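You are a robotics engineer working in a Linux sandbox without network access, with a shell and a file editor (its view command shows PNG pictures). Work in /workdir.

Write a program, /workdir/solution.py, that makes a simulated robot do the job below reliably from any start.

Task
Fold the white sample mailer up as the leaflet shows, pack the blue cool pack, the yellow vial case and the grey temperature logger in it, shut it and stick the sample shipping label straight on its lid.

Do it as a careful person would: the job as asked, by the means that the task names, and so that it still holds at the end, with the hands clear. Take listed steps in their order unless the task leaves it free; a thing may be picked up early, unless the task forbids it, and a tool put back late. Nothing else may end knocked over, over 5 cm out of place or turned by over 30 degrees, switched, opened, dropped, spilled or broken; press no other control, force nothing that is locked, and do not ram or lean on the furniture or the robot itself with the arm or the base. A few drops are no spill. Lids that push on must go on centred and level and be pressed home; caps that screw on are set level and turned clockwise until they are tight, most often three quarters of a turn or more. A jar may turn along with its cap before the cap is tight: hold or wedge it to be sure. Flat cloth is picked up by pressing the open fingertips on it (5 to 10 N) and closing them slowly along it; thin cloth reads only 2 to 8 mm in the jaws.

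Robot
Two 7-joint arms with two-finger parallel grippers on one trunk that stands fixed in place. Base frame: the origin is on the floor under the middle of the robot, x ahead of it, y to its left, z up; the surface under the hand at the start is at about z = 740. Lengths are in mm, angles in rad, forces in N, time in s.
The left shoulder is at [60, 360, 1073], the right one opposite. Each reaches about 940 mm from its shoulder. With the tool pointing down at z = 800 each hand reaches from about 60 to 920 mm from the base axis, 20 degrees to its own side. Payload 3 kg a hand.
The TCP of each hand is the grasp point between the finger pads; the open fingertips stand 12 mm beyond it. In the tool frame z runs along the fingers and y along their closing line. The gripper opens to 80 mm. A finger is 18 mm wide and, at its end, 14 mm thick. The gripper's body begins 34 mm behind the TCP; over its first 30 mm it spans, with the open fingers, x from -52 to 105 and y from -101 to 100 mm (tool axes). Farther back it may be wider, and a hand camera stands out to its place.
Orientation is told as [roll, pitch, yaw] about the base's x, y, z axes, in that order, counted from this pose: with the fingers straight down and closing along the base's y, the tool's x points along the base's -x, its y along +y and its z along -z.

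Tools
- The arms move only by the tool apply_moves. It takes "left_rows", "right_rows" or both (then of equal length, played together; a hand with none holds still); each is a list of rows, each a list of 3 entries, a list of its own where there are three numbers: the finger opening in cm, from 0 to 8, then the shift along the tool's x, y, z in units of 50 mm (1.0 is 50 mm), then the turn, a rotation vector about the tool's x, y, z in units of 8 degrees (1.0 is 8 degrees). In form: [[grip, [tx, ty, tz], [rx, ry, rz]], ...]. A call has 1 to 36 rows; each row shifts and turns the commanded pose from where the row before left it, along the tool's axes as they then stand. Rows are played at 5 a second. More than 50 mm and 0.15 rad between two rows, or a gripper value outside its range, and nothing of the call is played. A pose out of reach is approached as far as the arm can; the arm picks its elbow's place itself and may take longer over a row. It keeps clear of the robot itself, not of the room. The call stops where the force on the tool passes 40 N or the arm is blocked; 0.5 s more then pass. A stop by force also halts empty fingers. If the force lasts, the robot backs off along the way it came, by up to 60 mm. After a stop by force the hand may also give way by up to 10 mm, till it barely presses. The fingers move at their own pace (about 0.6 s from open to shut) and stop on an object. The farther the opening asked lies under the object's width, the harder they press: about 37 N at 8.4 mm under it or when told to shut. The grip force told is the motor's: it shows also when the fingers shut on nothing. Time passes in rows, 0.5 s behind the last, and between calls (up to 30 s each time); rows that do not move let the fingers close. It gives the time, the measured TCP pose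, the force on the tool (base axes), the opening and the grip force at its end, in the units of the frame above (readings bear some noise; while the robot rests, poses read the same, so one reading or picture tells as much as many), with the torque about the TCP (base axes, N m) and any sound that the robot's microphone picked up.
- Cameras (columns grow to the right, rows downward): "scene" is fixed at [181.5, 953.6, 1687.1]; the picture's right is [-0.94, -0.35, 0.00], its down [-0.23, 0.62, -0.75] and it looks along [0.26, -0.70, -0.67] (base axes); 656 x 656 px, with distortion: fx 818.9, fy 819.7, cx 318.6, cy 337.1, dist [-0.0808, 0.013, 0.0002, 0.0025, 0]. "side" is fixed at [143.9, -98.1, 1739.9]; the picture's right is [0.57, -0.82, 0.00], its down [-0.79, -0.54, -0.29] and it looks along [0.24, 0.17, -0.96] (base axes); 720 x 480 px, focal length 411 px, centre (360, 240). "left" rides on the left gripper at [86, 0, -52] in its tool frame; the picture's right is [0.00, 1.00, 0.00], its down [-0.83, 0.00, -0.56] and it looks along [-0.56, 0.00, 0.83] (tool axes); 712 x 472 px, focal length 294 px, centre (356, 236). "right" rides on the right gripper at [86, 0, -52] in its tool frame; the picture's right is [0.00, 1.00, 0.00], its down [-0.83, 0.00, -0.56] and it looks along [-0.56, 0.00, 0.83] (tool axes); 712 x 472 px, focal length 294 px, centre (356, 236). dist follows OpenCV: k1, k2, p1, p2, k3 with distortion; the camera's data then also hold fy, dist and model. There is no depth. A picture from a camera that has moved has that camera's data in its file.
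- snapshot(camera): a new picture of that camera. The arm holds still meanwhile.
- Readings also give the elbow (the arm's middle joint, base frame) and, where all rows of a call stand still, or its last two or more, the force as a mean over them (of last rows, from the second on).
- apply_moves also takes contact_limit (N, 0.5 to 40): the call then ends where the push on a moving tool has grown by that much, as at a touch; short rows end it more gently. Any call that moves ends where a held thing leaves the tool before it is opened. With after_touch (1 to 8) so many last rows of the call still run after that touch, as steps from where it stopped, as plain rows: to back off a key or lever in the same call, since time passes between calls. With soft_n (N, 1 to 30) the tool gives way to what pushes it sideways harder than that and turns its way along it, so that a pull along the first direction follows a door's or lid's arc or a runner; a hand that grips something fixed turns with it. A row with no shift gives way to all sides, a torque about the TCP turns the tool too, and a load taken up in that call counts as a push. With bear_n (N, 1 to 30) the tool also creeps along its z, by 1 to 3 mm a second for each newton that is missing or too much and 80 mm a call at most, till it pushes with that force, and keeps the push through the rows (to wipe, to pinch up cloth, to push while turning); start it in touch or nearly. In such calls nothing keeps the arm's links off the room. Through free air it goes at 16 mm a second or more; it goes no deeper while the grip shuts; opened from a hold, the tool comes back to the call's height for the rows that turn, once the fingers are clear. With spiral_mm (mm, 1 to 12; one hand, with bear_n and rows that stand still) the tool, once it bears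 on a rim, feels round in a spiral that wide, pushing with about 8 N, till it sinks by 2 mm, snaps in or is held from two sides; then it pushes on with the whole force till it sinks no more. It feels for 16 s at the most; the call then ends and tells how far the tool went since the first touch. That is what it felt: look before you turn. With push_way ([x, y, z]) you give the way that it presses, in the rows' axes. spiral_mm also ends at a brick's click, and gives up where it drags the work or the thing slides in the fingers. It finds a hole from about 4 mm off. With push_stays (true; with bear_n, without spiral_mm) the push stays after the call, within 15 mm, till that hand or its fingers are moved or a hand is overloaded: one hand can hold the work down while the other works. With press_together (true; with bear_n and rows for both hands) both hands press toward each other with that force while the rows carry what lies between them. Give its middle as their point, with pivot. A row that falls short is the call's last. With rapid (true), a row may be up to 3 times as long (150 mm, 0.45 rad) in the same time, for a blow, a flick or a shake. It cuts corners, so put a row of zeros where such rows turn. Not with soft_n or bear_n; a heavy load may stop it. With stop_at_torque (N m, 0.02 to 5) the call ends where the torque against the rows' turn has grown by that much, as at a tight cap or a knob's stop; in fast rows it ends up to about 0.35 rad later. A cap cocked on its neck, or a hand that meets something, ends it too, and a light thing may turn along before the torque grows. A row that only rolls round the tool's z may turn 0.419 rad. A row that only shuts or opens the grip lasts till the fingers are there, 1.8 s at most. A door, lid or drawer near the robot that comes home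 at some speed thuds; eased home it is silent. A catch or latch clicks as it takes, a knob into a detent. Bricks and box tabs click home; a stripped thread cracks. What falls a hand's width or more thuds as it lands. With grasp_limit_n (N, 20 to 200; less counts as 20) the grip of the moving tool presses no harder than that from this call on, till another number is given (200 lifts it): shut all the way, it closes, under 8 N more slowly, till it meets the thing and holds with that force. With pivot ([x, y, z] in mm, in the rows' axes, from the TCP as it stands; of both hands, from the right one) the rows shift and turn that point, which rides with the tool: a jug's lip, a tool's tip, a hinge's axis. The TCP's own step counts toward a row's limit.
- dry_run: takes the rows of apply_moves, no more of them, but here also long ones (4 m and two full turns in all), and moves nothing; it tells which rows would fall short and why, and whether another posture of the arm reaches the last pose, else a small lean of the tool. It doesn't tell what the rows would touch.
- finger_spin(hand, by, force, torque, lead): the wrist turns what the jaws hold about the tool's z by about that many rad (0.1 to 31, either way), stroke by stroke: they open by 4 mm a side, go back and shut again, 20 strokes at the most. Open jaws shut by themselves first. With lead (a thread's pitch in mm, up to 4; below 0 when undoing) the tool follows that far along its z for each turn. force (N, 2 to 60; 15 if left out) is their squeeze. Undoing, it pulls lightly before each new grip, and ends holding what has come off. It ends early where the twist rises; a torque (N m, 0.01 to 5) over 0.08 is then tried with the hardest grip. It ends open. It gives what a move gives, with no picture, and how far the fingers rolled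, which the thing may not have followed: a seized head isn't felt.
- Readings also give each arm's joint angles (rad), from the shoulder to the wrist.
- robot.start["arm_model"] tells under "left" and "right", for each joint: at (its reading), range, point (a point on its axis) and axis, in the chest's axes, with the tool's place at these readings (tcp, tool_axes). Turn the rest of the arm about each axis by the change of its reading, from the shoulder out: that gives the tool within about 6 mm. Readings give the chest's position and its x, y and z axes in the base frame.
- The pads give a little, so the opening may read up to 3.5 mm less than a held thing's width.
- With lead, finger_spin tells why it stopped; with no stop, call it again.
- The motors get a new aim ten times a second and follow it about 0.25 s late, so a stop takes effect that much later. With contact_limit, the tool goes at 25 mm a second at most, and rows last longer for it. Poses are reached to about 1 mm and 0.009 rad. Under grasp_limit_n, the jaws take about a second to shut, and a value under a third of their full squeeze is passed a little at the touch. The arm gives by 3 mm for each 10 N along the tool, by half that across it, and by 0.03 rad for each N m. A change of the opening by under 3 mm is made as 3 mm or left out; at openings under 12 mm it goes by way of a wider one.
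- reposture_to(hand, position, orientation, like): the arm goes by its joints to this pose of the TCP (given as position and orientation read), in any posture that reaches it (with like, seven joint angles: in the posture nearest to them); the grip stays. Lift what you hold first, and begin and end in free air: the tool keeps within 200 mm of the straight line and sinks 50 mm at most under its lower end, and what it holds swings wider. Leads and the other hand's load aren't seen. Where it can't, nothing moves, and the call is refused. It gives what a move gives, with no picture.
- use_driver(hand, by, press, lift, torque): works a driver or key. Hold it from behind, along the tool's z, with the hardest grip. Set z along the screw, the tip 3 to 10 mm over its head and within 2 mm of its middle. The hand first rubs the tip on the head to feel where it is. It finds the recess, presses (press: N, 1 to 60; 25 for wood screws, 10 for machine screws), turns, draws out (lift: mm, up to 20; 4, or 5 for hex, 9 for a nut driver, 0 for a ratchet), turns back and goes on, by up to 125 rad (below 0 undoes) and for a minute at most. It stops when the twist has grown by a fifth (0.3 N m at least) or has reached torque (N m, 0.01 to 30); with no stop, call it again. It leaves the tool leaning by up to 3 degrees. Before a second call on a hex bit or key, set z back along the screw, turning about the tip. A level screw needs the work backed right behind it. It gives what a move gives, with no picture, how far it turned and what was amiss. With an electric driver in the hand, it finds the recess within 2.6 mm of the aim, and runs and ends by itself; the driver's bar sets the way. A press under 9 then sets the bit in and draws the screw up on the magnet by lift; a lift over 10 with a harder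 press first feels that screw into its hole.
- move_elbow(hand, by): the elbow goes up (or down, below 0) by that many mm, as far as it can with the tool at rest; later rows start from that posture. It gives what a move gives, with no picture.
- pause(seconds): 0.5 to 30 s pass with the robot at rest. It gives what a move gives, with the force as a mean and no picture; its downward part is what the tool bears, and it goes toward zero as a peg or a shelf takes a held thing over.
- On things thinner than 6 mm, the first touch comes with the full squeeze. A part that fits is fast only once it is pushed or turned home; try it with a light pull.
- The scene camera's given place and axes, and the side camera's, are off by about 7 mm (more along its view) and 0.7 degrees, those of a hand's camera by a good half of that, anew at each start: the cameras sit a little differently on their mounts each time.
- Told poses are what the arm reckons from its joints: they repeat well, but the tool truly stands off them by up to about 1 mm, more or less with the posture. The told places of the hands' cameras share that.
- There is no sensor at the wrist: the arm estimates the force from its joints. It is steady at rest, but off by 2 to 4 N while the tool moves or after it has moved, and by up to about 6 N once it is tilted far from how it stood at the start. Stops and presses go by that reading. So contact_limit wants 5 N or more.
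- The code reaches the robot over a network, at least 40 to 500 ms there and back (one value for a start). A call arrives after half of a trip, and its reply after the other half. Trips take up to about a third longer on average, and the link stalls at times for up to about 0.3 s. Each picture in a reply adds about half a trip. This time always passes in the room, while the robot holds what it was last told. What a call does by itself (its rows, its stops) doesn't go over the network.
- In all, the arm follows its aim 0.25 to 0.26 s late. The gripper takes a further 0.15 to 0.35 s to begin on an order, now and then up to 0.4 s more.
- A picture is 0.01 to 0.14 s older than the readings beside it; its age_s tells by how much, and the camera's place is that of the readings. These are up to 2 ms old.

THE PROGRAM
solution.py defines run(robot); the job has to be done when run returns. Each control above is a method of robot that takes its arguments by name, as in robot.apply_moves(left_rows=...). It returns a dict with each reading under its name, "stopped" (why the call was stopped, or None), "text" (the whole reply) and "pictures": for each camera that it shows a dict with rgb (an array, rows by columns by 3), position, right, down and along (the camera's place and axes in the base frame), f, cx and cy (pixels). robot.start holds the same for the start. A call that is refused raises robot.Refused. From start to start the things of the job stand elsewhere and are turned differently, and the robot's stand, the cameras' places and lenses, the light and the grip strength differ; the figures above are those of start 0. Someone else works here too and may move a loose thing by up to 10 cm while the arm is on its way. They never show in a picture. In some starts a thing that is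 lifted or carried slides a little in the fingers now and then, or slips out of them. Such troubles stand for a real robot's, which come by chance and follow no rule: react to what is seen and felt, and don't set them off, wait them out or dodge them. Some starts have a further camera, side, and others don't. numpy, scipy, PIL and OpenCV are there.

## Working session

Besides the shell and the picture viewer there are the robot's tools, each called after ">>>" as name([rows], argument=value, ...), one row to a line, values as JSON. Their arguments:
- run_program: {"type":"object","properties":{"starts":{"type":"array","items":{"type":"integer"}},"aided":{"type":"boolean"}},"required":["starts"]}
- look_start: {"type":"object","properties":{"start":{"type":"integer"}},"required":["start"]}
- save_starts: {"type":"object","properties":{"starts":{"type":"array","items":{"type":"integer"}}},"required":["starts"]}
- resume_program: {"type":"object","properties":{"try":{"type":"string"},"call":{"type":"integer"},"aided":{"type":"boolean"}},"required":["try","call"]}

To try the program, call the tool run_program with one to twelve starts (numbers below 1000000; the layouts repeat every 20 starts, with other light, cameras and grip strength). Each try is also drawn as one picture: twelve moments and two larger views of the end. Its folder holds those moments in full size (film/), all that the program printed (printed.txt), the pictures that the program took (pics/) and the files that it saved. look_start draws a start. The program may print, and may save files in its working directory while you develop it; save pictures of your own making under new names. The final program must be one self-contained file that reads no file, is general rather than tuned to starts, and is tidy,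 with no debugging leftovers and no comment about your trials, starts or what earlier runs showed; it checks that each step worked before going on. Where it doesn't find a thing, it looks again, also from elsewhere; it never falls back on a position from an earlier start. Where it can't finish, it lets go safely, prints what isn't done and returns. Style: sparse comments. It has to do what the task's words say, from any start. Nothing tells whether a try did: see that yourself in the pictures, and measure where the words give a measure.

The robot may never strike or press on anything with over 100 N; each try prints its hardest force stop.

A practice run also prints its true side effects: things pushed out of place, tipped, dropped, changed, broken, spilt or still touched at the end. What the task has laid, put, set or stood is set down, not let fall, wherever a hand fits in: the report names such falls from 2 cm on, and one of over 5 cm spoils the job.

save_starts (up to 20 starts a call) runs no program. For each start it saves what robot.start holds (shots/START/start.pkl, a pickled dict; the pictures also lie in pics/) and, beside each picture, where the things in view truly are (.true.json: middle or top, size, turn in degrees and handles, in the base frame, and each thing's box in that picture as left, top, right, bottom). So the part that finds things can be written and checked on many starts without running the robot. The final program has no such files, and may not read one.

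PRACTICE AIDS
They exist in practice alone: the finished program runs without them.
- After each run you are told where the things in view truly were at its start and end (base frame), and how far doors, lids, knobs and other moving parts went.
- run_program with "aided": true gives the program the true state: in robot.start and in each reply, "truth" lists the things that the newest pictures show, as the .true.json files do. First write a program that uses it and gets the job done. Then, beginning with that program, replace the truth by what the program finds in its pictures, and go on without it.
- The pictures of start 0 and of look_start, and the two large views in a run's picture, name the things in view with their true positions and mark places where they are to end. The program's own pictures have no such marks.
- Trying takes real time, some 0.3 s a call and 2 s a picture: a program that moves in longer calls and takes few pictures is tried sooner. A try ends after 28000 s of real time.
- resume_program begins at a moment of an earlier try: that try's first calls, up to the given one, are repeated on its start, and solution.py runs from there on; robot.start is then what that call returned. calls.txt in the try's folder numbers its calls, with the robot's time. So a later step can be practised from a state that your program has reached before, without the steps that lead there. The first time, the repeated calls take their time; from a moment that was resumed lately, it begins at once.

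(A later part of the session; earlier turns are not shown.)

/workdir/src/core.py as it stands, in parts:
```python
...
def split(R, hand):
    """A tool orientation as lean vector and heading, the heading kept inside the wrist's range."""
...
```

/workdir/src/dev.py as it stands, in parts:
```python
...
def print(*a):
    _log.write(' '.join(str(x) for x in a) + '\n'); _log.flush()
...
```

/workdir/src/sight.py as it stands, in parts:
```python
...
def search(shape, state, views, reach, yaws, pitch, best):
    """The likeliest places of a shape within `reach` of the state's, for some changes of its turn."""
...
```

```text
truly, parts that move: white sample mailer right wall top turns from 90 (shut) to 0 (open) degrees: 0 at the start, -0.2 to 98.8 on the way, 90.7 at the end; white sample mailer right outer wall turns from 90 (shut) to 0 (open) degrees: -0 at the start, -0 to 90.4 on the way, 89.5 at the end; white sample mailer right inner wall turns from 90 (shut) to 0 (open) degrees: 0 at the start, 0 to 111 on the way, 88.6 at the end; white sample mailer right back ear turns from 90 (shut) to 0 (open) degrees: 0 at the start, -1.9 to 143.6 on the way, 89.5 at the end; white sample mailer right front ear turns from 90 (shut) to 0 (open) degrees: -0 at the start, -0 to 145.2 on the way, 89.5 at the end; white sample mailer right lid wing turns from 90 (shut) to 0 (open) degrees: 0 at the start, 0 to 162.5 on the way, 95.3 at the end; white sample mailer back wall turns from 90 (shut) to 0 (open) degrees: -0 at the start, -0 to 91.3 on the way, 90.9 at the end; white sample mailer left inner wall turns from 90 (shut) to 0 (open) degrees: 0 at the start, 0 to 111 on the way, 91.1 at the end
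The mailer is folded, packed, shut and labelled.

start 210: the program ran to its end; ended at 1296 s after 534 calls; force stops 0; side effects: none; picture: runs/107_start210/film.png
truly, at the start (base frame, mm): white sample mailer middle [484.0, -28.0, 741.0], turned -63.0 degrees; blue cool pack middle [489.0, 347.0, 748.0], turned 166.0 degrees; white sample mailer inside top [487.0, -26.0, 743.0], turned -63.0 degrees; yellow vial case middle [658.0, 286.0, 749.0], turned -74.0 degrees; grey temperature logger middle [479.0, -288.0, 748.0], turned -115.0 degrees; sample shipping label middle [661.0, -286.0, 815.0], turned -67.0 degrees; white sample mailer left lid wing middle [589.0, 141.0, 741.0], turned to 0.0 degrees (shut 90.0, open 0.0); white sample mailer left back ear middle [507.0, 113.0, 741.0], turned to 0.0 degrees (shut 90.0, open 0.0); white sample mailer left inner wall middle [400.0, 139.0, 741.0], turned to 0.0 degrees (shut 90.0, open 0.0); white sample mailer left wall top middle [414.0, 111.0, 741.0], turned to 0.0 degrees (shut 90.0, open 0.0); label feeder middle [701.0, -269.0, 777.0], turned -67.0 degrees; white sample mailer lid middle [635.0, 49.0, 741.0], turned to -0.0 degrees (shut 90.0, open 0.0); white sample mailer left outer wall middle [429.0, 82.0, 741.0], turned to -0.0 degrees (shut 90.0, open 0.0); white sample mailer right inner wall middle [568.0, -194.0, 741.0], turned to 0.0 degrees (shut 90.0, open 0.0); white sample mailer tuck flap middle [707.0, 85.0, 741.0], turned to -0.0 degrees (shut 90.0, open 0.0); white sample mailer right wall top middle [554.0, -166.0, 741.0], turned to 0.0 degrees (shut 90.0, open 0.0)
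truly, at the end (base frame, mm): white sample mailer middle [552.0, 115.0, 741.0], turned -90.0 degrees; blue cool pack middle [549.0, 161.0, 751.0], turned 179.0 degrees; white sample mailer inside top [556.0, 115.0, 743.0], turned -90.0 degrees; grey temperature logger middle [553.0, 113.0, 751.0], turned 180.0 degrees; sample shipping label middle [548.0, 94.0, 799.0], turned -90.0 degrees; white sample mailer left wall top middle [551.0, 205.0, 800.0], turned to 90.4 degrees (shut 90.0, open 0.0); white sample mailer right wall top middle [553.0, 25.0, 800.0], turned to 90.0 degrees (shut 90.0, open 0.0); white sample mailer left lid wing middle [552.0, 193.0, 776.0], turned to 100.1 degrees (shut 90.0, open 0.0); white sample mailer left outer wall middle [551.0, 209.0, 771.0], turned to 89.5 degrees (shut 90.0, open 0.0); white sample mailer right lid wing middle [553.0, 35.0, 776.0], turned to 95.6 degrees (shut 90.0, open 0.0); white sample mailer left front ear middle [519.0, 205.0, 769.0], turned to 89.5 degrees (shut 90.0, open 0.0); white sample mailer right outer wall middle [553.0, 22.0, 771.0], turned to 89.5 degrees (shut 90.0, open 0.0); white sample mailer left inner wall middle [551.0, 202.0, 771.0], turned to 88.9 degrees (shut 90.0, open 0.0); white sample mailer right front ear middle [521.0, 25.0, 769.0], turned to 89.5 degrees (shut 90.0, open 0.0); white sample mailer right inner wall middle [553.0, 29.0, 771.0], turned to 89.3 degrees (shut 90.0, open 0.0); white sample mailer left back ear middle [582.0, 206.0, 769.0], turned to 89.5 degrees (shut 90.0, open 0.0)
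truly, parts that move: white sample mailer left lid wing turns from 90 (shut) to 0 (open) degrees: 0 at the start, 0 to 172 on the way, 100.1 at the end; white sample mailer left back ear turns from 90 (shut) to 0 (open) degrees: 0 at the start, -1.6 to 144.7 on the way, 89.5 at the end; white sample mailer left inner wall turns from 90 (shut) to 0 (open) degrees: 0 at the start, 0 to 110.7 on the way, 88.9 at the end; white sample mailer left wall top turns from 90 (shut) to 0 (open) degrees: 0 at the start, 0 to 98.8 on the way, 90.4 at the end; white sample mailer lid turns from 90 (shut) to 0 (open) degrees: -0 at the start, -1.9 to 91.5 on the way, 91.5 at the end; white sample mailer left outer wall turns from 90 (shut) to 0 (open) degrees: -0 at the start, -0 to 90.3 on the way, 89.5 at the end; white sample mailer right inner wall turns from 90 (shut) to 0 (open) degrees: 0 at the start, 0 to 109.6 on the way, 89.3 at the end; white sample mailer tuck flap turns from 90 (shut) to 0 (open) degrees: -0 at the start, -0 to 116.2 on the way, 88 at the end
The mailer is folded, packed, shut and labelled.

start 211: the program ran to its end; ended at 1150 s after 538 calls; force stops 0; side effects: none; picture: runs/107_start211/film.png
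truly, at the start (base frame, mm): white sample mailer middle [461.0, -40.0, 741.0], turned -95.0 degrees; blue cool pack middle [453.0, 276.0, 748.0], turned -2.0 degrees; white sample mailer inside top [465.0, -40.0, 743.0], turned -95.0 degrees; yellow vial case middle [680.0, 150.0, 749.0], turned -160.0 degrees; grey temperature logger middle [466.0, -414.0, 748.0], turned 57.0 degrees; sample shipping label middle [649.0, -354.0, 815.0], turned -106.0 degrees; label feeder middle [690.0, -366.0, 777.0], turned -106.0 degrees; white sample mailer right inner wall middle [446.0, -226.0, 741.0], turned to 0.0 degrees (shut 90.0, open 0.0); white sample mailer right wall top middle [448.0, -194.0, 741.0], turned to 0.0 degrees (shut 90.0, open 0.0); white sample mailer right back ear middle [535.0, -161.0, 741.0], turned to 0.0 degrees (shut 90.0, open 0.0); white sample mailer left back ear middle [553.0, 68.0, 741.0], turned to 0.0 degrees (shut 90.0, open 0.0); white sample mailer right outer wall middle [451.0, -162.0, 741.0], turned to -0.0 degrees (shut 90.0, open 0.0); white sample mailer left lid wing middle [639.0, 50.0, 741.0], turned to 0.0 degrees (shut 90.0, open 0.0); white sample mailer right lid wing middle [622.0, -156.0, 741.0], turned to 0.0 degrees (shut 90.0, open 0.0); white sample mailer left wall top middle [473.0, 115.0, 741.0], turned to 0.0 degrees (shut 90.0, open 0.0); white sample mailer left inner wall middle [475.0, 146.0, 741.0], turned to 0.0 degrees (shut 90.0, open 0.0)
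truly, at the end (base frame, mm): white sample mailer middle [501.0, 18.0, 741.0], turned -89.0 degrees; blue cool pack middle [504.0, 62.0, 751.0], turned -1.0 degrees; white sample mailer inside top [505.0, 18.0, 743.0], turned -89.0 degrees; yellow vial case middle [499.0, -30.0, 752.0], turned -179.0 degrees; grey temperature logger middle [496.0, 16.0, 751.0], turned 0.0 degrees; sample shipping label middle [498.0, -3.0, 799.0], turned -89.0 degrees; white sample mailer left wall top middle [500.0, 108.0, 800.0], turned to 90.2 degrees (shut 90.0, open 0.0); white sample mailer right wall top middle [502.0, -73.0, 800.0], turned to 90.0 degrees (shut 90.0, open 0.0); white sample mailer left lid wing middle [500.0, 96.0, 776.0], turned to 100.2 degrees (shut 90.0, open 0.0); white sample mailer left outer wall middle [500.0, 111.0, 771.0], turned to 89.5 degrees (shut 90.0, open 0.0); white sample mailer left front ear middle [468.0, 107.0, 769.0], turned to 89.5 degrees (shut 90.0, open 0.0); white sample mailer right lid wing middle [502.0, -63.0, 776.0], turned to 92.8 degrees (shut 90.0, open 0.0); white sample mailer left inner wall middle [500.0, 104.0, 771.0], turned to 89.1 degrees (shut 90.0, open 0.0); white sample mailer right outer wall middle [502.0, -76.0, 771.0], turned to 89.5 degrees (shut 90.0, open 0.0); white sample mailer right inner wall middle [502.0, -69.0, 771.0], turned to 89.3 degrees (shut 90.0, open 0.0); white sample mailer left back ear middle [531.0, 108.0, 769.0], turned to 89.5 degrees (shut 90.0, open 0.0)
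truly, parts that move: white sample mailer right inner wall turns from 90 (shut) to 0 (open) degrees: 0 at the start, 0 to 109.9 on the way, 89.3 at the end; white sample mailer right wall top turns from 90 (shut) to 0 (open) degrees: 0 at the start, -0.2 to 98.6 on the way, 90 at the end; white sample mailer right back ear turns from 90 (shut) to 0 (open) degrees: 0 at the start, -2.1 to 146.9 on the way, 89.5 at the end; white sample mailer left back ear turns from 90 (shut) to 0 (open) degrees: 0 at the start, -2.1 to 145.3 on the way, 89.5 at the end; white sample mailer right outer wall turns from 90 (shut) to 0 (open) degrees: -0 at the start, -0 to 90.4 on the way, 89.5 at the end; white sample mailer left lid wing turns from 90 (shut) to 0 (open) degrees: 0 at the start, 0 to 172 on the way, 100.2 at the end; white sample mailer right lid wing turns from 90 (shut) to 0 (open) degrees: 0 at the start, -0.3 to 158.5 on the way, 92.8 at the end; white sample mailer left wall top turns from 90 (shut) to 0 (open) degrees: 0 at the start, 0 to 99 on the way, 90.2 at the end
The mailer is folded, packed, shut and labelled.
```

```bash
cd /workdir && ls runs/107_start208 runs/107_start208/film && ls runs/107_start208/pics | tail -60 | tr '\n' ' '; tail -5 runs/107_start208/calls.txt | cut -c1-200; python3 -c "
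from PIL import Image
print(Image.open('runs/107_start208/film.png').size)"
```

```text
runs/107_start208:
calls.txt
film
film.png
pics
printed.txt
solution.py

runs/107_start208/film:
00_0s.png
01_52s.png
02_88s.png
03_144s.png
04_213s.png
05_316s.png
06_445s.png
07_618s.png
08_813s.png
09_1004s.png
10_1177s.png
11_1333s.png
472_right.json 472_right.png 483_left.json 483_left.png 484_right.json 484_right.png 486_left.json 486_left.png 487_right.json 487_right.png 493_right.json 493_right.png 502_left.json 502_left.png 503_right.json 503_right.png 509_right.json 509_right.png 522_left.json 522_left.png 523_right.json 523_right.png 529_right.json 529_right.png 538_left.json 538_left.png 539_right.json 539_right.png 545_left.json 545_left.png 566_left.json 566_left.png 567_right.json 567_right.png 574_right.json 574_right.png 597_left.json 597_left.png 598_right.json 598_right.png 629_left.json 629_left.png 630_right.json 630_right.png 634_right.json 634_right.png 652_left.json 652_left.png 655_left.json 655_left.png 671_left.json 671_left.png 674_left.json 674_left.png 675_right.json 675_right.png 713_left.json 713_left.png 714_right.json 714_right.png 651 1327.8 s apply_moves
652 1328.9 s apply_moves
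653 1332.8 s apply_moves
654 1333.0 s snapshot
655 1333.3 s snapshot
(1280, 1000)
```

View /workdir/runs/107_start208/film.png

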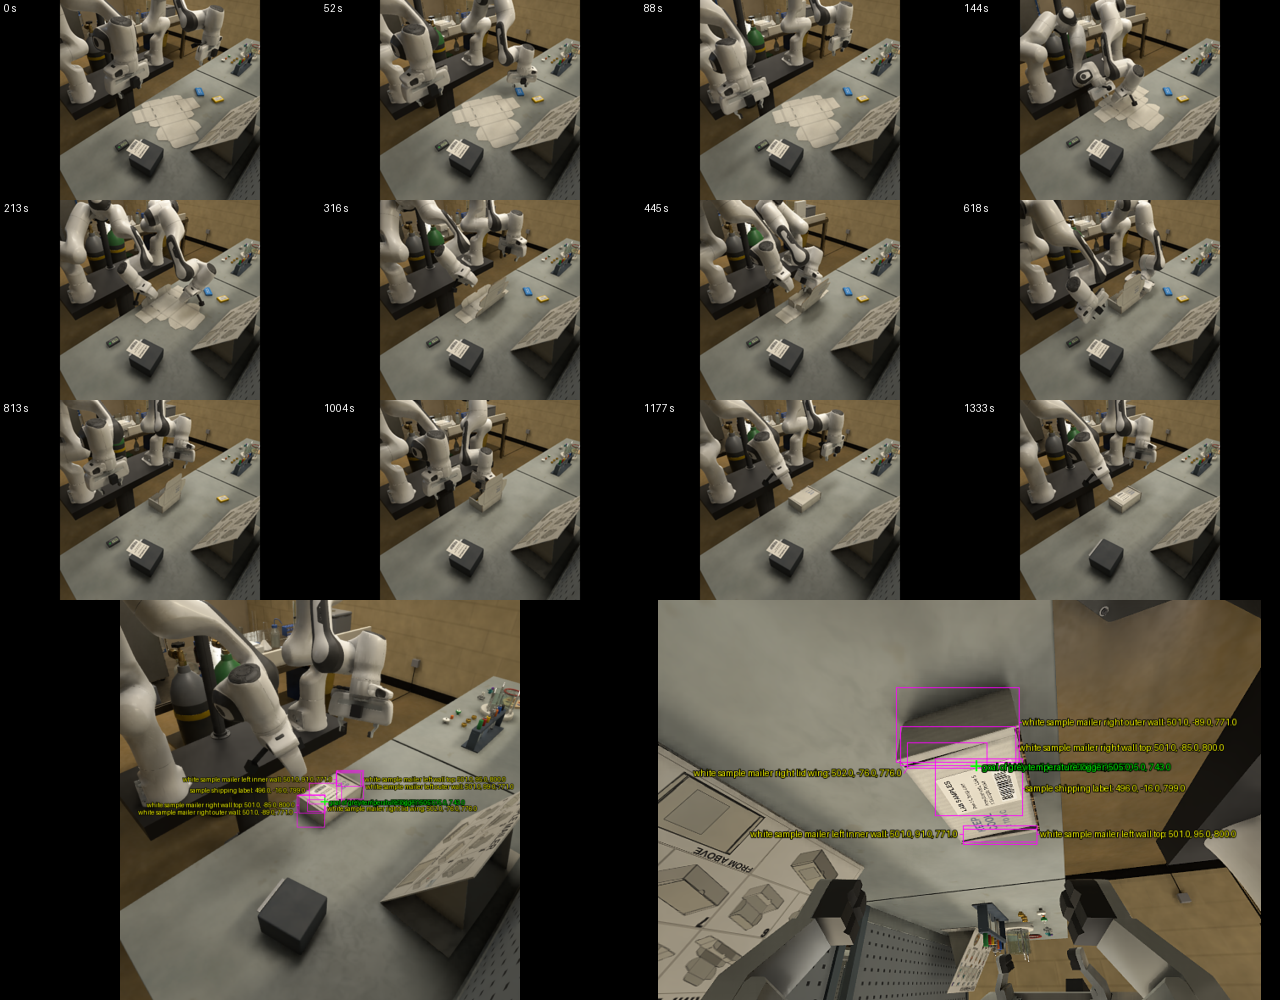

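```bash
cd /workdir && cat runs/107_start208/pics/714_right.json; echo; cat > chk.py <<'E'
import sys,glob,json,re,os,cv2,numpy as np
from PIL import Image
run=sys.argv[1]
tiles=[]
def load(f):
    j=json.load(open(f[:-4]+'.json')); return np.array(Image.open(f).convert('RGB')),j
for d in sorted(glob.glob(f'runs/{run}_start*')):
    fs=sorted([f for f in glob.glob(d+'/pics/*.png') if re.search(r'\d+_(left|right)\.png',f)],key=lambda f:int(os.path.basename(f).split('_')[0]))
    pairs=[(a,b) for a,b in zip(fs,fs[1:]) if a.endswith('left.png') and b.endswith('right.png') and int(os.path.basename(b).split('_')[0])-int(os.path.basename(a).split('_')[0])==1]
    sel=[pairs[-6][0],pairs[-6][1],pairs[-1][0],pairs[-1][1]]
    row=[]
    for f in sel:
        im,j=load(f); c=im[40:300,196:516].copy()
        cv2.putText(c,d[-3:]+' '+os.path.basename(f)[:-4],(3,14),0,0.5,(255,255,0),1); row.append(c)
    tiles.append(np.hstack(row))
for k in range(0,len(tiles),4):
    Image.fromarray(np.vstack(tiles[k:k+4])).save(f'v/chk{run}_{k//4}.png')
E
python3 chk.py 107
```

```text
{"position": [445.3, -228.4, 971.3], "right": [-0.9413, 0.3373, 0.0079], "down": [0.2037, 0.5495, 0.8102], "along": [0.2689, 0.7643, -0.586], "f": 294.4, "cx": 356.0, "cy": 236.0, "age_s": 0.114}
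```

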